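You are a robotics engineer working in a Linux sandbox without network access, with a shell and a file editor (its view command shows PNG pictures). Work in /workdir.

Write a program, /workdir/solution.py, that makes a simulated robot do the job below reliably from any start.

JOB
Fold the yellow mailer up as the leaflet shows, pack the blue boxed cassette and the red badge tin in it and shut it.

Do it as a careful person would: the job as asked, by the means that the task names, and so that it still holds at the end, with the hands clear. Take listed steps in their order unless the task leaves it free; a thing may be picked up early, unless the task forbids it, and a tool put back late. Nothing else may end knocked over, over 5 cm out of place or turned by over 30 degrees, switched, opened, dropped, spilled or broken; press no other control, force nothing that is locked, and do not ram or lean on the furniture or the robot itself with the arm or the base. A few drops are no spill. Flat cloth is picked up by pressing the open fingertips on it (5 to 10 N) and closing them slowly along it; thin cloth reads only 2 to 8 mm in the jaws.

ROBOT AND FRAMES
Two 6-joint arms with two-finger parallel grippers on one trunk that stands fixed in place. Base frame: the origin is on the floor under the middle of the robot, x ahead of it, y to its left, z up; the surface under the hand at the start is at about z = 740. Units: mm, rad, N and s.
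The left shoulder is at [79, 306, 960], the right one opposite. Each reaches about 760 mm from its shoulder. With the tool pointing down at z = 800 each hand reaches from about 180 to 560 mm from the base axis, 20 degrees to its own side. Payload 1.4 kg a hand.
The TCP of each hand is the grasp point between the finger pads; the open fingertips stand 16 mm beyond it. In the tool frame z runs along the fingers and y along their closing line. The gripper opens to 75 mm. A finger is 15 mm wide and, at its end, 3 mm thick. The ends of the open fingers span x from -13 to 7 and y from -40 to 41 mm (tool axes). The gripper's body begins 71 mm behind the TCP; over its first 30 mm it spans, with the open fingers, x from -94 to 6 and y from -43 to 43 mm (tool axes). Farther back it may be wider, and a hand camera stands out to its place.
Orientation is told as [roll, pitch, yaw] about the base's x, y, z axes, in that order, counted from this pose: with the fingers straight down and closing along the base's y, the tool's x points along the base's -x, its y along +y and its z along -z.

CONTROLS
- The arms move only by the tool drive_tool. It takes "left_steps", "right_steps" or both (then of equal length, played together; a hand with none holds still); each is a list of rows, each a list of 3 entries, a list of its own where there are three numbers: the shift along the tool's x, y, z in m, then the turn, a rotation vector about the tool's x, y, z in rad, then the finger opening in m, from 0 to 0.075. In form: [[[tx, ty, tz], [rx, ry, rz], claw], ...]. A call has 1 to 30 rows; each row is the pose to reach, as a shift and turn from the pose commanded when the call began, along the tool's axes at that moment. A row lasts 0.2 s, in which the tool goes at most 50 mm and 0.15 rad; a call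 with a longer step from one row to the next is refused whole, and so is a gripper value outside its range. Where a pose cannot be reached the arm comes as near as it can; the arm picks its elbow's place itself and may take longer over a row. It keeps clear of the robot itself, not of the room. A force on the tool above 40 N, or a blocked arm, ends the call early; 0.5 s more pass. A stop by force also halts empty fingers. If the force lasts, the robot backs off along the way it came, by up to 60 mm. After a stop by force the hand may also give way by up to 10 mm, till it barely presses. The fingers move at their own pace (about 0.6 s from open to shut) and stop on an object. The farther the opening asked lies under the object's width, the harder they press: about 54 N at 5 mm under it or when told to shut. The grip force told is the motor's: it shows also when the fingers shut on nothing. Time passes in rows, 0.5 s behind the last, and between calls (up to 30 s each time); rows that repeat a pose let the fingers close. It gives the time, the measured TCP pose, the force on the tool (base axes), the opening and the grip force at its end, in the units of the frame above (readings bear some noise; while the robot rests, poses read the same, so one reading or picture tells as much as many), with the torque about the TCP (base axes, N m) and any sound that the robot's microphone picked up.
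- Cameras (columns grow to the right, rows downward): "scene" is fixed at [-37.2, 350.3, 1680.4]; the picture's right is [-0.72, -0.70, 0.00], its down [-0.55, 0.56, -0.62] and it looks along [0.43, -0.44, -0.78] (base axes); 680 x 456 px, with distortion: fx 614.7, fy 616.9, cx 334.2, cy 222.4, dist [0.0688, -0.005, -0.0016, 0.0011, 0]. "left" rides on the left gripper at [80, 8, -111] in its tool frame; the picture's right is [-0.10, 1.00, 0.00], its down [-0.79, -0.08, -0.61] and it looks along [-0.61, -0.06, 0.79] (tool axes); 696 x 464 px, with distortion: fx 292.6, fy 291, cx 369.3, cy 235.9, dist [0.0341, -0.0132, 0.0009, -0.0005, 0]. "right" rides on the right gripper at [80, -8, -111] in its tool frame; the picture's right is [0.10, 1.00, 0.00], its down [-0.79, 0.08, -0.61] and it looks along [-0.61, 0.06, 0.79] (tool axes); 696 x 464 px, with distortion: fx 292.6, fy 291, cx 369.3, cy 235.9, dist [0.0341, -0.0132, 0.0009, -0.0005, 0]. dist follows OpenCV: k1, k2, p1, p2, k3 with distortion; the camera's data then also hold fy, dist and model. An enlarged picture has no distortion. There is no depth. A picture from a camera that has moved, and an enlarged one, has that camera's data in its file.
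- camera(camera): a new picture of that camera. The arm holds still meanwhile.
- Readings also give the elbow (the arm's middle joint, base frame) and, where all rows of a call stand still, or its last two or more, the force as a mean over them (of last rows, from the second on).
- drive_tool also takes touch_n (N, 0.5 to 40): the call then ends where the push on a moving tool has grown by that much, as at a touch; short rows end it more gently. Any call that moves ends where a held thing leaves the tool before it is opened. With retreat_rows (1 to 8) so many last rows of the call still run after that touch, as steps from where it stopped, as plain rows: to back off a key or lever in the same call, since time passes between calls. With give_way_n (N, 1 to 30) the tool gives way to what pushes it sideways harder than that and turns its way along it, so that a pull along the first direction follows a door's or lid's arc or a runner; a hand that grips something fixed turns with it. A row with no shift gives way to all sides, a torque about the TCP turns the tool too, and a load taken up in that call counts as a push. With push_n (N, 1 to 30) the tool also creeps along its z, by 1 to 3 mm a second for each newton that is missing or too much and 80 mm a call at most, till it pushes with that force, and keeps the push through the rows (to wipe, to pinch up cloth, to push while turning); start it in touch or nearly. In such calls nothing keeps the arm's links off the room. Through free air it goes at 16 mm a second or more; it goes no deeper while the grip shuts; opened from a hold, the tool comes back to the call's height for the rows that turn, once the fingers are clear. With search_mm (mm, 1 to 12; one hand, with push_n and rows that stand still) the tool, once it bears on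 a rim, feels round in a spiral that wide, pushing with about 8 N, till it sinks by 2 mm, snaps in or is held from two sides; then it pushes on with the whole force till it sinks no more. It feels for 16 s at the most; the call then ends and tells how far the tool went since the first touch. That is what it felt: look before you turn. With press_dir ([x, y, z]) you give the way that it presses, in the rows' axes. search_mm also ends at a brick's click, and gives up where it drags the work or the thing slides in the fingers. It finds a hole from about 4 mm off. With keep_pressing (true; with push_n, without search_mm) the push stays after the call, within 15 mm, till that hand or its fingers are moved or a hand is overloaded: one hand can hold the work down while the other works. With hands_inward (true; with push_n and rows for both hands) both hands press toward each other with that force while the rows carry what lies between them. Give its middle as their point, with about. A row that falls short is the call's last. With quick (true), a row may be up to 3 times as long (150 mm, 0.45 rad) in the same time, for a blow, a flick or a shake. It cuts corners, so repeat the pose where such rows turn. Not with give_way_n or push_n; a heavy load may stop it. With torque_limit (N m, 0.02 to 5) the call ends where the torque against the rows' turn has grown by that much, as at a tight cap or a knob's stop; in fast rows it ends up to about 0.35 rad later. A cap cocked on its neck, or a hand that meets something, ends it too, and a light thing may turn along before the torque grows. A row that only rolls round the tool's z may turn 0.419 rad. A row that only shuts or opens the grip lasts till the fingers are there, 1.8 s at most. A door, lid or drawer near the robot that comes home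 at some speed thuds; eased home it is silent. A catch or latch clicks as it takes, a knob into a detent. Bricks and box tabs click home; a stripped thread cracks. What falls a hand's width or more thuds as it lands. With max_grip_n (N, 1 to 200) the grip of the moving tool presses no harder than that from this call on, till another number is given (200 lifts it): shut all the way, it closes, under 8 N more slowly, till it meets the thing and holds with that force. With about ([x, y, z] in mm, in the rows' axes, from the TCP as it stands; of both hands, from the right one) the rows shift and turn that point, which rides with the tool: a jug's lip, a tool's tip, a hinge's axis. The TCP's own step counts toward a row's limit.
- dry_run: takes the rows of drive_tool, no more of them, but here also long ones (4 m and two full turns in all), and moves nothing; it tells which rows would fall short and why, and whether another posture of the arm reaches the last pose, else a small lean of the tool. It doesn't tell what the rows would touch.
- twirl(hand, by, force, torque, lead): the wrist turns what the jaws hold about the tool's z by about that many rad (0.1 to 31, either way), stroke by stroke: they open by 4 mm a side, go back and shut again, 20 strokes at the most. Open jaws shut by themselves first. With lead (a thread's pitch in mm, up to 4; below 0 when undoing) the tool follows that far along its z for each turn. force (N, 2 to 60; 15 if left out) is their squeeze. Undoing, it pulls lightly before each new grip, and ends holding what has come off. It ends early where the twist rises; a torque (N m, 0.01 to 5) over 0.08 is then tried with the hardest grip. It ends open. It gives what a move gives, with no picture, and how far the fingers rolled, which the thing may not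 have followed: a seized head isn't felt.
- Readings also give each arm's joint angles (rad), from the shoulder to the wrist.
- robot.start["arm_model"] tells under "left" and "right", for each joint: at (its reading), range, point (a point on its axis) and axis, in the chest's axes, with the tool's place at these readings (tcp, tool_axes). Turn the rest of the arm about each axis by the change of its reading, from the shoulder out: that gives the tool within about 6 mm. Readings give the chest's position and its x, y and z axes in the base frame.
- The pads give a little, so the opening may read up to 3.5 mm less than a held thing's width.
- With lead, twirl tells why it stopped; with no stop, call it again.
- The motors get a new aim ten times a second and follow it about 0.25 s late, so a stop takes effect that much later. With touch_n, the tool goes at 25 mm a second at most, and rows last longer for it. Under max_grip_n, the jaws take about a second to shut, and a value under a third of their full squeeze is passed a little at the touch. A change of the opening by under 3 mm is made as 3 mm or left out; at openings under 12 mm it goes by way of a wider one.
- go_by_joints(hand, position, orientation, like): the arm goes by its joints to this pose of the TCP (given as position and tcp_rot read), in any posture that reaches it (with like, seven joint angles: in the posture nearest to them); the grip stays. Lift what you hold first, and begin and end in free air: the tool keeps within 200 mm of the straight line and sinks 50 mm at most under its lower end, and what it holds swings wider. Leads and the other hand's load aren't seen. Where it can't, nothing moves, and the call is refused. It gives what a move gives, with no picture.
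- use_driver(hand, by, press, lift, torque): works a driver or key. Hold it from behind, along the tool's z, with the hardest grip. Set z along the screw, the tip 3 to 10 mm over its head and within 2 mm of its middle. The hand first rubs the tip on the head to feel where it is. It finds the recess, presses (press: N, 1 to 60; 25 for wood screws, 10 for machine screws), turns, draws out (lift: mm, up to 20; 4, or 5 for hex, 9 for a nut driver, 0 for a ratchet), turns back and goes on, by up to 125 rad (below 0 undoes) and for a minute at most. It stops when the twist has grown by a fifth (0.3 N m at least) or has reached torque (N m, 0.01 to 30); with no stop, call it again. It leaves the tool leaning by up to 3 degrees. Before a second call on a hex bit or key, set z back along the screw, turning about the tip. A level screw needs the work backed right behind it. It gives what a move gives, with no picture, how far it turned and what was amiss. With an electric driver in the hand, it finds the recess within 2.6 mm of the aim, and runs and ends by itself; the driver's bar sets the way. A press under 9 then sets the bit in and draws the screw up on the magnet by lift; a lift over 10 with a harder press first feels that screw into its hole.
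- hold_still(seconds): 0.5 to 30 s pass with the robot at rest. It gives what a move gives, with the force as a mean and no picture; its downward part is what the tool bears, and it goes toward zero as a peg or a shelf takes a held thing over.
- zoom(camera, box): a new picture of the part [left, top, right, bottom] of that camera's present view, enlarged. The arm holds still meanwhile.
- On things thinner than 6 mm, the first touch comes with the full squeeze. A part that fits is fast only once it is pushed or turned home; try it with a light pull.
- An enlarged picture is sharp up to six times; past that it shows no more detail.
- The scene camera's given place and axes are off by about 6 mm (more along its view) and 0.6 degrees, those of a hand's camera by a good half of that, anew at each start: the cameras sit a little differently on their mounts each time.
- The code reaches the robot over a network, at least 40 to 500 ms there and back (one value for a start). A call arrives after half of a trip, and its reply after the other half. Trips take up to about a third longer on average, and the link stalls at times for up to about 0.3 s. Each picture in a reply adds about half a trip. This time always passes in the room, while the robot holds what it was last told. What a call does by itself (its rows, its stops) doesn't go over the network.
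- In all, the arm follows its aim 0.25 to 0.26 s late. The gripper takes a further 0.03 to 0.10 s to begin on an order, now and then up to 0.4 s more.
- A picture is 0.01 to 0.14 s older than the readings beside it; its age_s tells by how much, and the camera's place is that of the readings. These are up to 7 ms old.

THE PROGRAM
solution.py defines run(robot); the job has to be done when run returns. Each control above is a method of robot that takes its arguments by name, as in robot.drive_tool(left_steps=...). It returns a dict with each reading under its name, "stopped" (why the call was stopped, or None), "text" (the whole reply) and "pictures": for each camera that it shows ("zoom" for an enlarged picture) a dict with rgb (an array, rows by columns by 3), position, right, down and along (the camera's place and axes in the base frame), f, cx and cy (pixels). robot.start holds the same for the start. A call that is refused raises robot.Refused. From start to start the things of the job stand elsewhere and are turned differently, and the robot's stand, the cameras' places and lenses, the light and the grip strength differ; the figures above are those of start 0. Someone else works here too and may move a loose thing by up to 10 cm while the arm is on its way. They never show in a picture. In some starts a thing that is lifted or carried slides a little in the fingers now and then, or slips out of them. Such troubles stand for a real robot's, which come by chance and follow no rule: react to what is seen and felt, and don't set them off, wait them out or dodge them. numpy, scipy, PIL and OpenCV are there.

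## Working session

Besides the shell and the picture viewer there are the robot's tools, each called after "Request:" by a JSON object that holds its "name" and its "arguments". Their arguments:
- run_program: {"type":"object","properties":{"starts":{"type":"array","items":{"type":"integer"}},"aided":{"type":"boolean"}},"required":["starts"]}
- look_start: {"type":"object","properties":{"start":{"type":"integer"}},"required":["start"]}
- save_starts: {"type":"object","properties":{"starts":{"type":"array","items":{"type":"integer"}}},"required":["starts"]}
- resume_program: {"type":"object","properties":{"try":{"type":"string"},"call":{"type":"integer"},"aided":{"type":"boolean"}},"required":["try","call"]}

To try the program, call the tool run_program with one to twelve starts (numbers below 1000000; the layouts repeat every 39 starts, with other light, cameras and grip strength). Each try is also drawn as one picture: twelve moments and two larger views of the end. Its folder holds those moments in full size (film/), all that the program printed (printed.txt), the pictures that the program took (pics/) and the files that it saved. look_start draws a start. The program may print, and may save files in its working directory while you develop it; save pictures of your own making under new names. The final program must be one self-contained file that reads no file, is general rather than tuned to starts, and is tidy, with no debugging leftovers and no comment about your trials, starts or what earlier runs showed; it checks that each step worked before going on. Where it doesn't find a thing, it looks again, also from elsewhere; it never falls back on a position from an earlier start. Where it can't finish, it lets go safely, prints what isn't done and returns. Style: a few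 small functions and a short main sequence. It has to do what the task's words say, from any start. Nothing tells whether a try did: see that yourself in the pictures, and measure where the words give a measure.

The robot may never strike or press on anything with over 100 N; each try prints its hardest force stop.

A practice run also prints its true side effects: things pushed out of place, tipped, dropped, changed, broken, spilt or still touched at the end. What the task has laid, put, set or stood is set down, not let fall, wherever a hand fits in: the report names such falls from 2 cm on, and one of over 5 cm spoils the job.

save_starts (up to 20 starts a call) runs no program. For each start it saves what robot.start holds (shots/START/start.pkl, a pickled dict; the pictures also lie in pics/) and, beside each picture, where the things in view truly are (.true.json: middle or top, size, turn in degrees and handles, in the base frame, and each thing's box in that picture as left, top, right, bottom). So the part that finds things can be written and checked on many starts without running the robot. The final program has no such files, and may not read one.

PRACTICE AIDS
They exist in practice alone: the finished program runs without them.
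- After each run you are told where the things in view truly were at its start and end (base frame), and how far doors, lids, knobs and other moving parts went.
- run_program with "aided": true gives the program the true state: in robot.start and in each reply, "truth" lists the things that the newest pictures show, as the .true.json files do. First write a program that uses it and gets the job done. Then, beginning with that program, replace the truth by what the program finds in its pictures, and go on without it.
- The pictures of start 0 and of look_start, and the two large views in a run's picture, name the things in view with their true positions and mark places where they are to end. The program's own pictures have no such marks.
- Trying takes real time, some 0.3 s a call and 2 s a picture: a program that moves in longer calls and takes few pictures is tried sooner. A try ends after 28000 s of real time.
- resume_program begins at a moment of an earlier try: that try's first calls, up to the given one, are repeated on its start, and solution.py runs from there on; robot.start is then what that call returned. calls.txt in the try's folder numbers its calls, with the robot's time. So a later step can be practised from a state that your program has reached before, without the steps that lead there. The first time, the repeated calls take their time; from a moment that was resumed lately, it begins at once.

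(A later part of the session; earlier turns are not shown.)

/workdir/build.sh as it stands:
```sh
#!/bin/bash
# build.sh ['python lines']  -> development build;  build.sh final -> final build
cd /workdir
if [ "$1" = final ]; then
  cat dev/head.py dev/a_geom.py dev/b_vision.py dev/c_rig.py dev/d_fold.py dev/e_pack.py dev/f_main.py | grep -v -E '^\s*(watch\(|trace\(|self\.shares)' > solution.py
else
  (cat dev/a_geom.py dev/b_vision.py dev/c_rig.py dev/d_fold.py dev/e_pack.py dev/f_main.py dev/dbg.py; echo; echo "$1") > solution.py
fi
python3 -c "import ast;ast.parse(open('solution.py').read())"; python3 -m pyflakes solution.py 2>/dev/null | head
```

```bash
cd /workdir && grep -h -E "leant|struck|rammed" runs/07[24]*/log.txt | sed -E 's/\[[0-9]+\]//; s/up to [0-9]+ N//' | sort | uniq -c; grep -h -o -E "up to [0-9]+ N" runs/07[24]*/log.txt | sort | uniq -c; ./build.sh 'STEPS[4:]=[]' && tail -5 solution.py
```

```text
     12      | the left forearm leant on something, 
      9 up to 4 N
      3 up to 5 N
        print('DONE', rig.robot.t)
    except Exception:
        print(traceback.format_exc()[-300:])

STEPS[4:]=[]
```

Request:
{"name": "run_program", "arguments": {"starts": [29,68,107,26,19,7], "aided": true}}

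```text
start 29: the program ran to its end; ended at 440 s after 274 calls; force stops 0; side effects: none; picture: runs/075_start29/film.png
truly, at the start (base frame, mm): yellow mailer middle [422.0, 157.0, 741.0], turned -115.0 degrees; blue boxed cassette middle [425.0, 418.0, 783.0], turned -92.0 degrees; yellow mailer inside top [426.0, 156.0, 743.0], turned -115.0 degrees; red badge tin middle [388.0, -240.0, 749.0], turned 165.0 degrees; yellow mailer right inner wall middle [345.0, -6.0, 741.0], turned to 0.0 degrees (shut 90.0, open 0.0); yellow mailer right wall top middle [359.0, 24.0, 741.0], turned to 0.0 degrees (shut 90.0, open 0.0); yellow mailer right front ear middle [303.0, 99.0, 741.0], turned to -0.0 degrees (shut 90.0, open 0.0); yellow mailer right outer wall middle [374.0, 54.0, 741.0], turned to -0.0 degrees (shut 90.0, open 0.0); yellow mailer right back ear middle [453.0, 28.0, 741.0], turned to 0.0 degrees (shut 90.0, open 0.0); yellow mailer front wall middle [346.0, 193.0, 741.0], turned to 0.0 degrees (shut 90.0, open 0.0); yellow mailer back wall middle [499.0, 121.0, 741.0], turned to -0.0 degrees (shut 90.0, open 0.0); yellow mailer right lid wing middle [534.0, 0.0, 741.0], turned to 0.0 degrees (shut 90.0, open 0.0); cassette stand middle [425.0, 418.0, 750.0], turned -92.0 degrees; yellow mailer lid middle [574.0, 86.0, 741.0], turned to -0.0 degrees (shut 90.0, open 0.0); yellow mailer left front ear middle [391.0, 287.0, 741.0], turned to -0.0 degrees (shut 90.0, open 0.0); yellow mailer left outer wall middle [471.0, 260.0, 741.0], turned to -0.0 degrees (shut 90.0, open 0.0)
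truly, at the end (base frame, mm): yellow mailer middle [369.0, -81.0, 742.0], turned -174.0 degrees; blue boxed cassette middle [425.0, 418.0, 783.0], turned -92.0 degrees; yellow mailer inside top [369.0, -85.0, 743.0], turned -174.0 degrees; red badge tin middle [390.0, -403.0, 749.0], turned 165.0 degrees; yellow mailer tuck flap middle [393.0, -322.0, 756.0], turned to 31.4 degrees (shut 90.0, open 0.0); yellow mailer lid middle [385.0, -248.0, 742.0], turned to -0.0 degrees (shut 90.0, open 0.0); yellow mailer right lid wing middle [291.0, -257.0, 742.0], turned to 0.1 degrees (shut 90.0, open 0.0); yellow mailer left lid wing middle [479.0, -238.0, 742.0], turned to 0.1 degrees (shut 90.0, open 0.0); yellow mailer back wall middle [377.0, -165.0, 742.0], turned to -0.0 degrees (shut 90.0, open 0.0); yellow mailer right back ear middle [274.0, -174.0, 742.0], turned to 1.0 degrees (shut 90.0, open 0.0); yellow mailer left back ear middle [480.0, -153.0, 742.0], turned to 0.1 degrees (shut 90.0, open 0.0); cassette stand middle [425.0, 418.0, 750.0], turned -92.0 degrees; yellow mailer right outer wall middle [255.0, -92.0, 742.0], turned to 0.0 degrees (shut 90.0, open 0.0); yellow mailer front wall middle [360.0, -1.0, 756.0], turned to 29.1 degrees (shut 90.0, open 0.0); yellow mailer left outer wall middle [482.0, -70.0, 742.0], turned to 0.0 degrees (shut 90.0, open 0.0); yellow mailer right wall top middle [221.0, -96.0, 742.0], turned to -0.1 degrees (shut 90.0, open 0.0)
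truly, parts that move: yellow mailer right inner wall turns from 90 (shut) to 0 (open) degrees: 0 at the start, 0 to 52.7 on the way, 21.7 at the end; yellow mailer right wall top turns from 90 (shut) to 0 (open) degrees: 0 at the start, -0.6 to 5.4 on the way, -0.1 at the end; yellow mailer right front ear turns from 90 (shut) to 0 (open) degrees: -0 at the start, -0 to -0 on the way, 0 at the end; yellow mailer right outer wall turns from 90 (shut) to 0 (open) degrees: -0 at the start, -0.1 to 0.4 on the way, 0 at the end; yellow mailer right back ear turns from 90 (shut) to 0 (open) degrees: 0 at the start, 0 to 1.4 on the way, 1 at the end; yellow mailer front wall turns from 90 (shut) to 0 (open) degrees: 0 at the start, 0 to 63.4 on the way, 29.1 at the end; yellow mailer back wall turns from 90 (shut) to 0 (open) degrees: -0 at the start, -0 to -0 on the way, -0 at the end; yellow mailer right lid wing turns from 90 (shut) to 0 (open) degrees: 0 at the start, -0.2 to 0.1 on the way, 0.1 at the end
DONE 439.9

start 68: the program ran to its end; ended at 369 s after 266 calls; force stops 0; side effects: none; picture: runs/075_start68/film.png
truly, at the start (base frame, mm): yellow mailer middle [422.0, 157.0, 741.0], turned -115.0 degrees; blue boxed cassette middle [425.0, 418.0, 783.0], turned -92.0 degrees; yellow mailer inside top [426.0, 156.0, 743.0], turned -115.0 degrees; red badge tin middle [388.0, -240.0, 749.0], turned 165.0 degrees; cassette stand middle [425.0, 418.0, 750.0], turned -92.0 degrees; yellow mailer left front ear middle [391.0, 287.0, 741.0], turned to -0.0 degrees (shut 90.0, open 0.0); yellow mailer front wall middle [346.0, 193.0, 741.0], turned to 0.0 degrees (shut 90.0, open 0.0); yellow mailer left inner wall middle [500.0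, 321.0, 741.0], turned to 0.0 degrees (shut 90.0, open 0.0); yellow mailer left wall top middle [485.0, 291.0, 741.0], turned to 0.0 degrees (shut 90.0, open 0.0); yellow mailer right inner wall middle [345.0, -6.0, 741.0], turned to 0.0 degrees (shut 90.0, open 0.0); yellow mailer left outer wall middle [471.0, 260.0, 741.0], turned to -0.0 degrees (shut 90.0, open 0.0)
truly, at the end (base frame, mm): yellow mailer middle [355.0, -55.0, 742.0], turned -174.0 degrees; blue boxed cassette middle [425.0, 418.0, 783.0], turned -92.0 degrees; yellow mailer inside top [355.0, -59.0, 743.0], turned -174.0 degrees; red badge tin middle [392.0, -403.0, 749.0], turned 165.0 degrees; yellow mailer tuck flap middle [378.0, -296.0, 756.0], turned to 33.6 degrees (shut 90.0, open 0.0); yellow mailer lid middle [371.0, -221.0, 742.0], turned to -0.0 degrees (shut 90.0, open 0.0); yellow mailer right lid wing middle [277.0, -231.0, 742.0], turned to 0.1 degrees (shut 90.0, open 0.0); yellow mailer left lid wing middle [465.0, -213.0, 742.0], turned to 0.1 degrees (shut 90.0, open 0.0); yellow mailer back wall middle [363.0, -139.0, 742.0], turned to -0.0 degrees (shut 90.0, open 0.0); yellow mailer right back ear middle [260.0, -147.0, 742.0], turned to 0.9 degrees (shut 90.0, open 0.0); yellow mailer left back ear middle [466.0, -127.0, 742.0], turned to 0.1 degrees (shut 90.0, open 0.0); cassette stand middle [425.0, 418.0, 750.0], turned -92.0 degrees; yellow mailer right outer wall middle [241.0, -66.0, 742.0], turned to 0.0 degrees (shut 90.0, open 0.0); yellow mailer front wall middle [347.0, 24.0, 758.0], turned to 32.3 degrees (shut 90.0, open 0.0); yellow mailer left outer wall middle [468.0, -44.0, 742.0], turned to 0.0 degrees (shut 90.0, open 0.0); yellow mailer right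 wall top middle [208.0, -69.0, 742.0], turned to -0.1 degrees (shut 90.0, open 0.0)
truly, parts that move: yellow mailer left front ear turns from 90 (shut) to 0 (open) degrees: -0 at the start, -0 to 0.1 on the way, 0.1 at the end; yellow mailer front wall turns from 90 (shut) to 0 (open) degrees: 0 at the start, 0 to 70.1 on the way, 32.3 at the end; yellow mailer left inner wall turns from 90 (shut) to 0 (open) degrees: 0 at the start, 0 to 56.4 on the way, 24.4 at the end; yellow mailer left wall top turns from 90 (shut) to 0 (open) degrees: 0 at the start, -0.2 to 5.7 on the way, -0.1 at the end; yellow mailer right inner wall turns from 90 (shut) to 0 (open) degrees: 0 at the start, 0 to 53.1 on the way, 21.5 at the end; yellow mailer left outer wall turns from 90 (shut) to 0 (open) degrees: -0 at the start, -0.1 to 0.7 on the way, 0 at the end; yellow mailer right back ear turns from 90 (shut) to 0 (open) degrees: 0 at the start, 0 to 1.2 on the way, 0.9 at the end; yellow mailer right outer wall turns from 90 (shut) to 0 (open) degrees: -0 at the start, -0.1 to 0.9 on the way, 0 at the end
DONE 368.7

start 107: the program ran to its end; ended at 368 s after 279 calls; force stops 0; side effects: none; picture: runs/075_start107/film.png
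truly, at the start (base frame, mm): yellow mailer middle [422.0, 157.0, 741.0], turned -115.0 degrees; blue boxed cassette middle [425.0, 418.0, 783.0], turned -92.0 degrees; yellow mailer inside top [426.0, 156.0, 743.0], turned -115.0 degrees; red badge tin middle [388.0, -240.0, 749.0], turned 165.0 degrees; yellow mailer right inner wall middle [345.0, -6.0, 741.0], turned to 0.0 degrees (shut 90.0, open 0.0); yellow mailer right wall top middle [359.0, 24.0, 741.0], turned to 0.0 degrees (shut 90.0, open 0.0); yellow mailer right front ear middle [303.0, 99.0, 741.0], turned to -0.0 degrees (shut 90.0, open 0.0); yellow mailer right outer wall middle [374.0, 54.0, 741.0], turned to -0.0 degrees (shut 90.0, open 0.0); yellow mailer right back ear middle [453.0, 28.0, 741.0], turned to 0.0 degrees (shut 90.0, open 0.0); yellow mailer front wall middle [346.0, 193.0, 741.0], turned to 0.0 degrees (shut 90.0, open 0.0); yellow mailer left front ear middle [391.0, 287.0, 741.0], turned to -0.0 degrees (shut 90.0, open 0.0); yellow mailer left outer wall middle [471.0, 260.0, 741.0], turned to -0.0 degrees (shut 90.0, open 0.0); yellow mailer back wall middle [499.0, 121.0, 741.0], turned to -0.0 degrees (shut 90.0, open 0.0); yellow mailer right lid wing middle [534.0, 0.0, 741.0], turned to 0.0 degrees (shut 90.0, open 0.0); yellow mailer left wall top middle [485.0, 291.0, 741.0], turned to 0.0 degrees (shut 90.0, open 0.0); yellow mailer left inner wall middle [500.0, 321.0, 741.0], turned to 0.0 degrees (shut 90.0, open 0.0)
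truly, at the end (base frame, mm): yellow mailer middle [385.0, -77.0, 742.0], turned 178.0 degrees; blue boxed cassette middle [425.0, 418.0, 783.0], turned -92.0 degrees; yellow mailer inside top [385.0, -81.0, 743.0], turned 178.0 degrees; red badge tin middle [392.0, -402.0, 749.0], turned 165.0 degrees; yellow mailer tuck flap middle [376.0, -322.0, 750.0], turned to 18.9 degrees (shut 90.0, open 0.0); yellow mailer lid middle [379.0, -244.0, 742.0], turned to 0.1 degrees (shut 90.0, open 0.0); yellow mailer right lid wing middle [285.0, -241.0, 742.0], turned to 1.3 degrees (shut 90.0, open 0.0); yellow mailer left lid wing middle [473.0, -248.0, 742.0], turned to 0.1 degrees (shut 90.0, open 0.0); yellow mailer back wall middle [382.0, -162.0, 742.0], turned to 0.0 degrees (shut 90.0, open 0.0); yellow mailer right back ear middle [278.0, -156.0, 742.0], turned to 1.4 degrees (shut 90.0, open 0.0); yellow mailer left back ear middle [486.0, -164.0, 742.0], turned to 0.1 degrees (shut 90.0, open 0.0); cassette stand middle [425.0, 418.0, 750.0], turned -92.0 degrees; yellow mailer right outer wall middle [271.0, -73.0, 742.0], turned to 0.6 degrees (shut 90.0, open 0.0); yellow mailer right front ear middle [284.0, 7.0, 755.0], turned to 0.0 degrees (shut 90.0, open 0.0); yellow mailer front wall middle [388.0, 4.0, 755.0], turned to 26.8 degrees (shut 90.0, open 0.0); yellow mailer left outer wall middle [499.0, -81.0, 742.0], turned to -0.0 degrees (shut 90.0, open 0.0)
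truly, parts that move: yellow mailer right inner wall turns from 90 (shut) to 0 (open) degrees: 0 at the start, 0 to 66.3 on the way, 28.7 at the end; yellow mailer right wall top turns from 90 (shut) to 0 (open) degrees: 0 at the start, -1 to 5.1 on the way, -0.4 at the end; yellow mailer right front ear turns from 90 (shut) to 0 (open) degrees: -0 at the start, -0 to 0.1 on the way, 0 at the end; yellow mailer right outer wall turns from 90 (shut) to 0 (open) degrees: -0 at the start, -0.1 to 0.6 on the way, 0.6 at the end; yellow mailer right back ear turns from 90 (shut) to 0 (open) degrees: 0 at the start, 0 to 1.4 on the way, 1.4 at the end; yellow mailer front wall turns from 90 (shut) to 0 (open) degrees: 0 at the start, 0 to 60.8 on the way, 26.8 at the end; yellow mailer left front ear turns from 90 (shut) to 0 (open) degrees: -0 at the start, -0 to 0.1 on the way, 0.1 at the end; yellow mailer left outer wall turns from 90 (shut) to 0 (open) degrees: -0 at the start, -0.1 to 0.7 on the way, -0 at the end
DONE 368.3

start 26: the program ran to its end; ended at 362 s after 268 calls; force stops 0; side effects: none; picture: runs/075_start26/film.png
truly, at the start (base frame, mm): yellow mailer middle [375.0, 167.0, 741.0], turned -133.0 degrees; blue boxed cassette middle [446.0, 437.0, 783.0], turned -93.0 degrees; yellow mailer inside top [378.0, 164.0, 743.0], turned -133.0 degrees; red badge tin middle [392.0, -231.0, 749.0], turned 179.0 degrees; cassette stand middle [446.0, 437.0, 750.0], turned -93.0 degrees; order slip middle [520.0, 880.0, 880.0], its own corners [[415.0, 954.0, 880.0], [415.0, 806.0, 880.0], [625.0, 806.0, 880.0], [625.0, 954.0, 880.0]], 99% lying open; yellow mailer left front ear middle [385.0, 300.0, 741.0], turned to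 -0.0 degrees (shut 90.0, open 0.0); yellow mailer front wall middle [313.0, 224.0, 741.0], turned to 0.0 degrees (shut 90.0, open 0.0)
truly, at the end (base frame, mm): yellow mailer middle [358.0, -78.0, 742.0], turned -179.0 degrees; blue boxed cassette middle [446.0, 437.0, 783.0], turned -93.0 degrees; yellow mailer inside top [358.0, -82.0, 743.0], turned -179.0 degrees; red badge tin middle [394.0, -406.0, 749.0], turned 180.0 degrees; yellow mailer tuck flap middle [363.0, -321.0, 755.0], turned to 31.3 degrees (shut 90.0, open 0.0); yellow mailer lid middle [361.0, -245.0, 742.0], turned to -0.0 degrees (shut 90.0, open 0.0); yellow mailer right lid wing middle [267.0, -248.0, 742.0], turned to 1.4 degrees (shut 90.0, open 0.0); yellow mailer left lid wing middle [456.0, -244.0, 742.0], turned to 0.1 degrees (shut 90.0, open 0.0); yellow mailer back wall middle [360.0, -163.0, 742.0], turned to -0.0 degrees (shut 90.0, open 0.0); yellow mailer right back ear middle [256.0, -163.0, 742.0], turned to 1.3 degrees (shut 90.0, open 0.0); yellow mailer left back ear middle [463.0, -159.0, 742.0], turned to 0.1 degrees (shut 90.0, open 0.0); yellow mailer right outer wall middle [244.0, -80.0, 742.0], turned to 0.2 degrees (shut 90.0, open 0.0); yellow mailer front wall middle [356.0, 3.0, 755.0], turned to 26.9 degrees (shut 90.0, open 0.0); cassette stand middle [446.0, 437.0, 750.0], turned -93.0 degrees; yellow mailer left outer wall middle [472.0, -76.0, 742.0], turned to 0.0 degrees (shut 90.0, open 0.0); yellow mailer right wall top middle [210.0, -81.0, 742.0], turned to -0.1 degrees (shut 90.0, open 0.0)
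truly, parts that move: yellow mailer left front ear turns from 90 (shut) to 0 (open) degrees: -0 at the start, -0 to -0 on the way, 0 at the end; yellow mailer front wall turns from 90 (shut) to 0 (open) degrees: 0 at the start, 0 to 61.3 on the way, 26.9 at the end; yellow mailer right back ear turns from 90 (shut) to 0 (open) degrees: 0 at the start, 0 to 1.4 on the way, 1.3 at the end; yellow mailer right outer wall turns from 90 (shut) to 0 (open) degrees: -0 at the start, -0.1 to 0.6 on the way, 0.2 at the end; yellow mailer right wall top turns from 90 (shut) to 0 (open) degrees: 0 at the start, -0.7 to 5.4 on the way, -0.1 at the end; yellow mailer right lid wing turns from 90 (shut) to 0 (open) degrees: 0 at the start, -0.1 to 1.4 on the way, 1.4 at the end; yellow mailer right inner wall turns from 90 (shut) to 0 (open) degrees: 0 at the start, 0 to 53.1 on the way, 21.7 at the end; yellow mailer back wall turns from 90 (shut) to 0 (open) degrees: -0 at the start, -0 to -0 on the way, -0 at the end
DONE 362.3

start 19: the program ran to its end; ended at 342 s after 237 calls; force stops 0; side effects: none; picture: runs/075_start19/film.png
truly, at the start (base frame, mm): yellow mailer middle [392.0, 98.0, 741.0], turned -156.0 degrees; blue boxed cassette middle [422.0, 346.0, 783.0], turned -88.0 degrees; yellow mailer inside top [393.0, 95.0, 743.0], turned -156.0 degrees; red badge tin middle [379.0, -292.0, 749.0], turned 176.0 degrees; yellow mailer right back ear middle [330.0, -19.0, 741.0], turned to 0.0 degrees (shut 90.0, open 0.0); yellow mailer right inner wall middle [225.0, 26.0, 741.0], turned to -0.0 degrees (shut 90.0, open 0.0); yellow mailer right wall top middle [256.0, 39.0, 741.0], turned to -0.0 degrees (shut 90.0, open 0.0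); yellow mailer right lid wing middle [372.0, -93.0, 741.0], turned to 0.0 degrees (shut 90.0, open 0.0); yellow mailer right outer wall middle [287.0, 53.0, 741.0], turned to -0.0 degrees (shut 90.0, open 0.0); yellow mailer back wall middle [425.0, 21.0, 741.0], turned to -0.0 degrees (shut 90.0, open 0.0); yellow mailer lid middle [458.0, -55.0, 741.0], turned to -0.0 degrees (shut 90.0, open 0.0); yellow mailer right front ear middle [263.0, 133.0, 741.0], turned to -0.0 degrees (shut 90.0, open 0.0); yellow mailer tuck flap middle [490.0, -128.0, 741.0], turned to -0.0 degrees (shut 90.0, open 0.0); yellow mailer front wall middle [358.0, 176.0, 741.0], turned to 0.0 degrees (shut 90.0, open 0.0); cassette stand middle [422.0, 346.0, 750.0], turned -88.0 degrees; yellow mailer left lid wing middle [545.0, -18.0, 741.0], turned to 0.0 degrees (shut 90.0, open 0.0)
truly, at the end (base frame, mm): yellow mailer middle [375.0, -65.0, 742.0], turned -178.0 degrees; blue boxed cassette middle [422.0, 346.0, 783.0], turned -88.0 degrees; yellow mailer inside top [375.0, -69.0, 743.0], turned -178.0 degrees; red badge tin middle [384.0, -399.0, 749.0], turned 176.0 degrees; yellow mailer tuck flap middle [383.0, -307.0, 757.0], turned to 33.9 degrees (shut 90.0, open 0.0); yellow mailer lid middle [380.0, -232.0, 742.0], turned to -0.0 degrees (shut 90.0, open 0.0); yellow mailer right lid wing middle [286.0, -236.0, 742.0], turned to 1.4 degrees (shut 90.0, open 0.0); yellow mailer left lid wing middle [475.0, -230.0, 742.0], turned to 0.2 degrees (shut 90.0, open 0.0); yellow mailer back wall middle [378.0, -149.0, 742.0], turned to -0.0 degrees (shut 90.0, open 0.0); yellow mailer right back ear middle [274.0, -151.0, 742.0], turned to 1.3 degrees (shut 90.0, open 0.0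); yellow mailer left back ear middle [481.0, -145.0, 742.0], turned to 0.1 degrees (shut 90.0, open 0.0); cassette stand middle [422.0, 346.0, 750.0], turned -88.0 degrees; yellow mailer right outer wall middle [261.0, -68.0, 742.0], turned to 0.2 degrees (shut 90.0, open 0.0); yellow mailer front wall middle [372.0, 16.0, 756.0], turned to 29.1 degrees (shut 90.0, open 0.0); yellow mailer left outer wall middle [489.0, -61.0, 742.0], turned to 0.1 degrees (shut 90.0, open 0.0); yellow mailer right wall top middle [227.0, -70.0, 742.0], turned to -0.5 degrees (shut 90.0, open 0.0)
truly, parts that move: yellow mailer right back ear turns from 90 (shut) to 0 (open) degrees: 0 at the start, 0 to 1.4 on the way, 1.3 at the end; yellow mailer right inner wall turns from 90 (shut) to 0 (open) degrees: -0 at the start, -0 to 52.3 on the way, 21.2 at the end; yellow mailer right wall top turns from 90 (shut) to 0 (open) degrees: -0 at the start, -0.8 to 5.6 on the way, -0.5 at the end; yellow mailer right lid wing turns from 90 (shut) to 0 (open) degrees: 0 at the start, -0.1 to 1.4 on the way, 1.4 at the end; yellow mailer right outer wall turns from 90 (shut) to 0 (open) degrees: -0 at the start, -0.1 to 0.7 on the way, 0.2 at the end; yellow mailer back wall turns from 90 (shut) to 0 (open) degrees: -0 at the start, -0 to -0 on the way, -0 at the end; yellow mailer lid turns from 90 (shut) to 0 (open) degrees: -0 at the start, -0 to 0.6 on the way, -0 at the end; yellow mailer right front ear turns from 90 (shut) to 0 (open) degrees: -0 at the start, -0 to 0.1 on the way, 0.1 at the end
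DONE 341.4

start 7: the program ran to its end; ended at 484 s after 333 calls; force stops 0; side effects: none; picture: runs/075_start7/film.png
truly, at the start (base frame, mm): yellow mailer middle [464.0, 51.0, 741.0], turned -108.0 degrees; blue boxed cassette middle [552.0, 429.0, 783.0], turned -91.0 degrees; yellow mailer inside top [467.0, 50.0, 743.0], turned -108.0 degrees; red badge tin middle [472.0, -216.0, 749.0], turned -176.0 degrees; yellow mailer right front ear middle [353.0, -22.0, 741.0], turned to -0.0 degrees (shut 90.0, open 0.0); yellow mailer right wall top middle [419.0, -90.0, 741.0], turned to 0.0 degrees (shut 90.0, open 0.0); yellow mailer right inner wall middle [408.0, -121.0, 741.0], turned to 0.0 degrees (shut 90.0, open 0.0); yellow mailer right outer wall middle [429.0, -57.0, 741.0], turned to -0.0 degrees (shut 90.0, open 0.0); yellow mailer front wall middle [383.0, 77.0, 741.0], turned to 0.0 degrees (shut 90.0, open 0.0); yellow mailer right back ear middle [511.0, -73.0, 741.0], turned to 0.0 degrees (shut 90.0, open 0.0); yellow mailer left front ear middle [416.0, 175.0, 741.0], turned to -0.0 degrees (shut 90.0, open 0.0); yellow mailer back wall middle [544.0, 26.0, 741.0], turned to -0.0 degrees (shut 90.0, open 0.0); yellow mailer left outer wall middle [498.0, 160.0, 741.0], turned to -0.0 degrees (shut 90.0, open 0.0); cassette stand middle [552.0, 429.0, 750.0], turned -91.0 degrees; yellow mailer right lid wing middle [595.0, -90.0, 741.0], turned to 0.0 degrees (shut 90.0, open 0.0); yellow mailer left wall top middle [508.0, 192.0, 741.0], turned to 0.0 degrees (shut 90.0, open 0.0)
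truly, at the end (base frame, mm): yellow mailer middle [455.0, -98.0, 742.0], turned 167.0 degrees; blue boxed cassette middle [552.0, 429.0, 783.0], turned -91.0 degrees; yellow mailer inside top [454.0, -101.0, 743.0], turned 167.0 degrees; red badge tin middle [460.0, -417.0, 749.0], turned -176.0 degrees; yellow mailer tuck flap middle [402.0, -337.0, 751.0], turned to 21.1 degrees (shut 90.0, open 0.0); yellow mailer lid middle [419.0, -261.0, 742.0], turned to 0.1 degrees (shut 90.0, open 0.0); yellow mailer right lid wing middle [326.0, -241.0, 742.0], turned to 1.0 degrees (shut 90.0, open 0.0); yellow mailer left lid wing middle [511.0, -282.0, 742.0], turned to 0.1 degrees (shut 90.0, open 0.0); yellow mailer back wall middle [437.0, -180.0, 742.0], turned to 0.0 degrees (shut 90.0, open 0.0); yellow mailer right back ear middle [336.0, -156.0, 742.0], turned to 0.9 degrees (shut 90.0, open 0.0); yellow mailer left back ear middle [538.0, -201.0, 742.0], turned to 0.1 degrees (shut 90.0, open 0.0); yellow mailer right front ear middle [371.0, 1.0, 757.0], turned to 0.0 degrees (shut 90.0, open 0.0); yellow mailer right outer wall middle [344.0, -73.0, 742.0], turned to 0.6 degrees (shut 90.0, open 0.0); yellow mailer left outer wall middle [566.0, -122.0, 742.0], turned to 0.0 degrees (shut 90.0, open 0.0); yellow mailer right wall top middle [311.0, -66.0, 742.0], turned to 0.1 degrees (shut 90.0, open 0.0); yellow mailer front wall middle [472.0, -20.0, 758.0], turned to 32.9 degrees (shut 90.0, open 0.0)
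truly, parts that move: yellow mailer right front ear turns from 90 (shut) to 0 (open) degrees: -0 at the start, -0 to -0 on the way, 0 at the end; yellow mailer right wall top turns from 90 (shut) to 0 (open) degrees: 0 at the start, -2.5 to 5.3 on the way, 0.1 at the end; yellow mailer right inner wall turns from 90 (shut) to 0 (open) degrees: 0 at the start, 0 to 71 on the way, 31.6 at the end; yellow mailer right outer wall turns from 90 (shut) to 0 (open) degrees: -0 at the start, -0.3 to 0.6 on the way, 0.6 at the end; yellow mailer front wall turns from 90 (shut) to 0 (open) degrees: 0 at the start, 0 to 70.8 on the way, 32.9 at the end; yellow mailer right back ear turns from 90 (shut) to 0 (open) degrees: 0 at the start, 0 to 0.9 on the way, 0.9 at the end; yellow mailer left front ear turns from 90 (shut) to 0 (open) degrees: -0 at the start, -0 to 0.1 on the way, 0 at the end; yellow mailer back wall turns from 90 (shut) to 0 (open) degrees: -0 at the start, -0 to -0 on the way, 0 at the end
DONE 483.7
```

```bash
cd /workdir && for s in 29 68 107 26 19 7; do echo "== $s"; grep -E 'PROBLEM|REFUSED|FORCE|reach|leant' runs/075_start$s/log.txt | cut -c1-170; done; ./lg 075:7 'STEP lifting the side' 130 | head -50
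```

```text
== 29
== 68
== 107
== 26
== 19
== 7
[122] PROBLEM the mailer does not look as it should survey:830 < pinch_up:1006 < lift_flaps:1018 t=168.9
[41] STEP lifting the side strips t=55.2
[47] look r [88] 0s box [466 60 -107] err [2 9 1]
[53] look r [94] 0s box [438 -17 -106] err [1 9 1]
[61] look r [91] 0s box [441 -17 -107] err [4 9 0]
[68] look r [91] 0s box [411 -87 -106] err [3 8 1]
[75] look l [94] 0s box [410 -89 -106] err [2 6 2]
[81] look l [91] 0s box [399 -94 -107] err [2 5 1]
[85] turn 16.6 at [-198.3 53.3 -1.4]
[93] look l [91] 0s box [391 -99 -93] err [8 8 1]
[98] look r [82] 0s box [390 -99 -93] err [7 8 1]
[109] look r [87] 0s box [384 -106 -91] err [7 6 1] innR 14/15
[112] look r [85] 0s box [384 -106 -91] err [7 6 1]
[122] look r NOT FOUND [35, 23] 0s box [384 -106 -91] err [28 21 -6] innR 20/33!
[122] PROBLEM the mailer does not look as it should survey:830 < pinch_up:1006 < lift_flaps:1018 t=168.9
[130] look lr [91] 0s box [360 -122 -84] err [4 5 1] innR 32/33
[138] look r [89] 0s box [360 -121 -83] err [4 6 2]
[143] look r [90] 0s box [386 -125 -83] err [3 8 2]
[148] look r [85] 0s box [386 -123 -83] err [4 10 2]
[158] look r [80, 80] 0s box [386 -120 -84] err [4 11 1] innL 18/19
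[158] STEP lifting the ends t=221.4
[165] look r [92] 0s box [384 -123 -83] err [2 8 2]
[169] turn -48.3 at [141.8 59.6 -1.4]
[179] look r [93] 0s box [370 -84 -130] err [6 7 1]
[184] look r [92] 0s box [396 -87 -130] err [3 10 2]
[187] turn -19.4 at [109.1 114.3 -1.4]
[195] look r [88] 0s box [410 -63 -148] err [4 9 1]
[204] look r [92] 0s box [408 -61 -148] err [3 11 1]
[209] turn -32.0 at [-72 247.4 -1.4]
[218] look r [88] 0s box [426 -66 182] err [8 8 1]
[223] look r [89] 0s box [420 -64 182] err [2 10 1]
[235] look r [89] 0s box [418 -54 182] err [2 8 1] front 6/5
[238] look r [87] 0s box [418 -51 183] err [2 11 2]
[249] look r [92] 0s box [417 -47 183] err [1 9 1] front 15/15
[252] look r [90] 0s box [417 -45 183] err [1 11 1]
[263] look r [91] 0s box [415 -41 182] err [1 9 1] front 33/34
[269] look r [91] 0s box [415 -40 182] err [1 10 1]
[273] look r [89] 0s box [432 -70 -179] err [4 10 1]
[278] look r [89] 0s box [429 -69 -179] err [1 10 1]
[290] look r [94] 0s box [436 -84 -182] err [2 9 1] tuck 5/4
[293] look r [91] 0s box [437 -85 -182] err [3 8 1]
[305] look r [93] 0s box [442 -99 -185] err [2 11 2] tuck 6/5
[311] look r [92] 0s box [444 -103 -186] err [3 9 1]
[317] look r [92] 0s box [445 -80 174] err [2 9 2]
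[322] look r [89] 0s box [442 -77 174] err [0 12 2]
[333] look r [95] 0s box [457 -87 169] err [2 11 2] tuck 21/21
DONE 483.7
```

```bash
cd /workdir && ./build.sh final && cp -r dev bak/dev_076 && cp solution.py bak/final_076.py && head -14 solution.py && tail -12 solution.py && wc -l solution.py
```

```text
"""Folds a roll-end mailer, packs the cassette and the badge tin in it, and shuts it.

A model of the mailer's panels is fitted to the cameras' pictures, together with the errors of the arms and the
cameras. Each step works from that model, checks its result, and is tried again where it failed.
"""
from contextlib import suppress

import cv2
import numpy as np
from scipy.ndimage import map_coordinates
from scipy.optimize import minimize
from scipy.spatial.transform import Rotation

X, Y, Z = np.eye(3)
            problem = str(error)
    return problem


def run(robot):
    rig = Rig(robot)
    for k, (name, step) in enumerate(STEPS):
        problem = attempt(rig, step)
        if problem:
            attempt(rig, let_go)
            print(f'Stopped: {problem}. Not done:', ', '.join(name for name, _ in STEPS[k:]))
            return
1769 solution.py
```

Request:
{"name": "run_program", "arguments": {"starts": [32,33,34,35,36,37,38,137,146,1003,2024,31415], "aided": false}}

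```text
start 32: the program ran to its end; ended at 1423 s after 751 calls; force stops 0; side effects: none; picture: runs/076_start32/film.png
truly, at the start (base frame, mm): yellow mailer middle [363.0, 146.0, 741.0], turned -149.0 degrees; blue boxed cassette middle [392.0, 425.0, 783.0], turned -90.0 degrees; yellow mailer inside top [365.0, 143.0, 743.0], turned -149.0 degrees; red badge tin middle [403.0, -228.0, 749.0], turned 179.0 degrees; yellow mailer right back ear middle [317.0, 21.0, 741.0], turned to 0.0 degrees (shut 90.0, open 0.0); yellow mailer right lid wing middle [369.0, -46.0, 741.0], turned to 0.0 degrees (shut 90.0, open 0.0); yellow mailer right inner wall middle [208.0, 52.0, 741.0], turned to -0.0 degrees (shut 90.0, open 0.0); yellow mailer right wall top middle [236.0, 70.0, 741.0], turned to -0.0 degrees (shut 90.0, open 0.0); yellow mailer right outer wall middle [265.0, 87.0, 741.0], turned to -0.0 degrees (shut 90.0, open 0.0); yellow mailer front wall middle [319.0, 218.0, 741.0], turned to 0.0 degrees (shut 90.0, open 0.0); yellow mailer left front ear middle [408.0, 271.0, 741.0], turned to -0.0 degrees (shut 90.0, open 0.0); yellow mailer right front ear middle [231.0, 163.0, 741.0], turned to -0.0 degrees (shut 90.0, open 0.0); yellow mailer back wall middle [406.0, 74.0, 741.0], turned to -0.0 degrees (shut 90.0, open 0.0); yellow mailer lid middle [449.0, 3.0, 741.0], turned to -0.0 degrees (shut 90.0, open 0.0); yellow mailer left outer wall middle [460.0, 205.0, 741.0], turned to -0.0 degrees (shut 90.0, open 0.0); yellow mailer left wall top middle [489.0, 223.0, 741.0], turned to 0.0 degrees (shut 90.0, open 0.0)
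truly, at the end (base frame, mm): yellow mailer right wall top middle [351.0, -71.0, 803.0], turned to 87.5 degrees (shut 90.0, open 0.0); yellow mailer left wall top middle [369.0, 88.0, 803.0], turned to 86.4 degrees (shut 90.0, open 0.0); yellow mailer right outer wall middle [351.0, -75.0, 772.0], turned to 89.6 degrees (shut 90.0, open 0.0); yellow mailer left outer wall middle [370.0, 91.0, 772.0], turned to 89.6 degrees (shut 90.0, open 0.0); yellow mailer right inner wall middle [352.0, -68.0, 773.0], turned to 91.9 degrees (shut 90.0, open 0.0); yellow mailer right lid wing middle [353.0, -61.0, 778.0], turned to 96.2 degrees (shut 90.0, open 0.0); yellow mailer left inner wall middle [369.0, 84.0, 773.0], turned to 93.0 degrees (shut 90.0, open 0.0); yellow mailer left lid wing middle [369.0, 77.0, 778.0], turned to 96.1 degrees (shut 90.0, open 0.0); yellow mailer lid middle [361.0, 8.0, 800.0], turned to 91.3 degrees (shut 90.0, open 0.0); yellow mailer front wall middle [306.0, 15.0, 772.0], turned to 89.2 degrees (shut 90.0, open 0.0); yellow mailer tuck flap middle [309.0, 14.0, 771.0], turned to 88.3 degrees (shut 90.0, open 0.0); yellow mailer back wall middle [413.0, 2.0, 772.0], turned to 91.2 degrees (shut 90.0, open 0.0); cassette stand middle [394.0, 425.0, 750.0], turned -90.0 degrees
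truly, parts that move: yellow mailer right back ear turns from 90 (shut) to 0 (open) degrees: 0 at the start, -47.4 to 150.6 on the way, 89.5 at the end; yellow mailer right lid wing turns from 90 (shut) to 0 (open) degrees: 0 at the start, -0.1 to 163.1 on the way, 96.2 at the end; yellow mailer right inner wall turns from 90 (shut) to 0 (open) degrees: -0 at the start, -0 to 106.6 on the way, 91.9 at the end; yellow mailer right wall top turns from 90 (shut) to 0 (open) degrees: -0 at the start, -0.6 to 98.5 on the way, 87.5 at the end; yellow mailer right outer wall turns from 90 (shut) to 0 (open) degrees: -0 at the start, -0.1 to 90.7 on the way, 89.6 at the end; yellow mailer front wall turns from 90 (shut) to 0 (open) degrees: 0 at the start, 0 to 146.6 on the way, 89.2 at the end; yellow mailer left front ear turns from 90 (shut) to 0 (open) degrees: -0 at the start, -27.9 to 155.1 on the way, 89.5 at the end; yellow mailer right front ear turns from 90 (shut) to 0 (open) degrees: -0 at the start, -27.9 to 161.2 on the way, 89.6 at the end

start 33: the program ran to its end; ended at 1392 s after 641 calls; force stops 0; side effects: none; picture: runs/076_start33/film.png
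truly, at the start (base frame, mm): yellow mailer middle [416.0, -60.0, 741.0], turned -119.0 degrees; blue boxed cassette middle [432.0, 247.0, 783.0], turned -90.0 degrees; yellow mailer inside top [420.0, -62.0, 743.0], turned -119.0 degrees; red badge tin middle [439.0, -417.0, 749.0], turned -172.0 degrees; yellow mailer right inner wall middle [328.0, -218.0, 741.0], turned to 0.0 degrees (shut 90.0, open 0.0); yellow mailer right wall top middle [344.0, -189.0, 741.0], turned to 0.0 degrees (shut 90.0, open 0.0); yellow mailer right outer wall middle [361.0, -160.0, 741.0], turned to -0.0 degrees (shut 90.0, open 0.0); yellow mailer right back ear middle [439.0, -191.0, 741.0], turned to 0.0 degrees (shut 90.0, open 0.0); yellow mailer front wall middle [343.0, -19.0, 741.0], turned to 0.0 degrees (shut 90.0, open 0.0); yellow mailer right front ear middle [293.0, -110.0, 741.0], turned to -0.0 degrees (shut 90.0, open 0.0); yellow mailer left front ear middle [394.0, 71.0, 741.0], turned to -0.0 degrees (shut 90.0, open 0.0); yellow mailer right lid wing middle [517.0, -224.0, 741.0], turned to 0.0 degrees (shut 90.0, open 0.0); yellow mailer back wall middle [490.0, -101.0, 741.0], turned to -0.0 degrees (shut 90.0, open 0.0); yellow mailer left outer wall middle [472.0, 40.0, 741.0], turned to -0.0 degrees (shut 90.0, open 0.0); yellow mailer left wall top middle [488.0, 69.0, 741.0], turned to 0.0 degrees (shut 90.0, open 0.0); cassette stand middle [432.0, 247.0, 750.0], turned -90.0 degrees
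truly, at the end (base frame, mm): yellow mailer left wall top middle [383.0, 79.0, 802.0], turned to 92.2 degrees (shut 90.0, open 0.0); yellow mailer right wall top middle [377.0, -81.0, 802.0], turned to 91.8 degrees (shut 90.0, open 0.0); yellow mailer left outer wall middle [383.0, 82.0, 772.0], turned to 89.6 degrees (shut 90.0, open 0.0); yellow mailer right outer wall middle [377.0, -85.0, 772.0], turned to 89.6 degrees (shut 90.0, open 0.0); yellow mailer left inner wall middle [383.0, 75.0, 772.0], turned to 87.1 degrees (shut 90.0, open 0.0); yellow mailer left lid wing middle [384.0, 68.0, 778.0], turned to 97.2 degrees (shut 90.0, open 0.0); yellow mailer right inner wall middle [377.0, -78.0, 772.0], turned to 87.5 degrees (shut 90.0, open 0.0); yellow mailer right lid wing middle [379.0, -70.0, 778.0], turned to 97.8 degrees (shut 90.0, open 0.0); cassette stand middle [434.0, 247.0, 750.0], turned -90.0 degrees; yellow mailer lid middle [381.0, -1.0, 800.0], turned to 91.5 degrees (shut 90.0, open 0.0); yellow mailer front wall middle [326.0, 1.0, 772.0], turned to 89.3 degrees (shut 90.0, open 0.0); yellow mailer tuck flap middle [329.0, 1.0, 771.0], turned to 88.1 degrees (shut 90.0, open 0.0); yellow mailer back wall middle [434.0, -3.0, 772.0], turned to 91.1 degrees (shut 90.0, open 0.0)
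truly, parts that move: yellow mailer right inner wall turns from 90 (shut) to 0 (open) degrees: 0 at the start, 0 to 106.5 on the way, 87.5 at the end; yellow mailer right wall top turns from 90 (shut) to 0 (open) degrees: 0 at the start, -1.8 to 98.5 on the way, 91.8 at the end; yellow mailer right outer wall turns from 90 (shut) to 0 (open) degrees: -0 at the start, -0.3 to 90.7 on the way, 89.6 at the end; yellow mailer right back ear turns from 90 (shut) to 0 (open) degrees: 0 at the start, -54.4 to 151.5 on the way, 89.5 at the end; yellow mailer front wall turns from 90 (shut) to 0 (open) degrees: 0 at the start, 0 to 146.7 on the way, 89.3 at the end; yellow mailer right front ear turns from 90 (shut) to 0 (open) degrees: -0 at the start, -27.9 to 159.1 on the way, 89.5 at the end; yellow mailer left front ear turns from 90 (shut) to 0 (open) degrees: -0 at the start, -27.9 to 157.3 on the way, 89.5 at the end; yellow mailer right lid wing turns from 90 (shut) to 0 (open) degrees: 0 at the start, -0.1 to 163.4 on the way, 97.8 at the end

start 34: the program ran to its end; ended at 1327 s after 717 calls; force stops 0; side effects: none; picture: runs/076_start34/film.png
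truly, at the start (base frame, mm): yellow mailer middle [396.0, -31.0, 741.0], turned -48.0 degrees; blue boxed cassette middle [410.0, 252.0, 783.0], turned -89.0 degrees; yellow mailer inside top [399.0, -28.0, 743.0], turned -48.0 degrees; red badge tin middle [387.0, -364.0, 749.0], turned -174.0 degrees; yellow mailer left wall top middle [297.0, 79.0, 741.0], turned to 0.0 degrees (shut 90.0, open 0.0); yellow mailer left inner wall middle [275.0, 104.0, 741.0], turned to 0.0 degrees (shut 90.0, open 0.0); yellow mailer left outer wall middle [320.0, 54.0, 741.0], turned to -0.0 degrees (shut 90.0, open 0.0); yellow mailer left front ear middle [265.0, -9.0, 741.0], turned to -0.0 degrees (shut 90.0, open 0.0); yellow mailer front wall middle [334.0, -87.0, 741.0], turned to 0.0 degrees (shut 90.0, open 0.0); yellow mailer left back ear middle [388.0, 102.0, 741.0], turned to 0.0 degrees (shut 90.0, open 0.0); yellow mailer right front ear middle [404.0, -163.0, 741.0], turned to -0.0 degrees (shut 90.0, open 0.0); yellow mailer back wall middle [459.0, 26.0, 741.0], turned to -0.0 degrees (shut 90.0, open 0.0); yellow mailer right outer wall middle [472.0, -115.0, 741.0], turned to -0.0 degrees (shut 90.0, open 0.0); yellow mailer left lid wing middle [457.0, 152.0, 741.0], turned to 0.0 degrees (shut 90.0, open 0.0); yellow mailer right wall top middle [495.0, -140.0, 741.0], turned to 0.0 degrees (shut 90.0, open 0.0); cassette stand middle [410.0, 252.0, 750.0], turned -89.0 degrees
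truly, at the end (base frame, mm): yellow mailer right wall top middle [375.0, -89.0, 803.0], turned to 86.5 degrees (shut 90.0, open 0.0); yellow mailer left wall top middle [376.0, 72.0, 802.0], turned to 92.4 degrees (shut 90.0, open 0.0); yellow mailer left outer wall middle [376.0, 75.0, 772.0], turned to 89.6 degrees (shut 90.0, open 0.0); yellow mailer right outer wall middle [375.0, -92.0, 772.0], turned to 89.6 degrees (shut 90.0, open 0.0); yellow mailer left lid wing middle [377.0, 63.0, 778.0], turned to 92.6 degrees (shut 90.0, open 0.0); yellow mailer right inner wall middle [375.0, -85.0, 773.0], turned to 92.8 degrees (shut 90.0, open 0.0); yellow mailer left inner wall middle [376.0, 68.0, 772.0], turned to 86.9 degrees (shut 90.0, open 0.0); yellow mailer right lid wing middle [376.0, -77.0, 778.0], turned to 98.2 degrees (shut 90.0, open 0.0); cassette stand middle [412.0, 251.0, 750.0], turned -89.0 degrees; yellow mailer lid middle [376.0, -8.0, 800.0], turned to 91.3 degrees (shut 90.0, open 0.0); yellow mailer front wall middle [321.0, -8.0, 772.0], turned to 89.2 degrees (shut 90.0, open 0.0); yellow mailer tuck flap middle [324.0, -8.0, 771.0], turned to 88.3 degrees (shut 90.0, open 0.0); yellow mailer back wall middle [429.0, -9.0, 772.0], turned to 91.2 degrees (shut 90.0, open 0.0)
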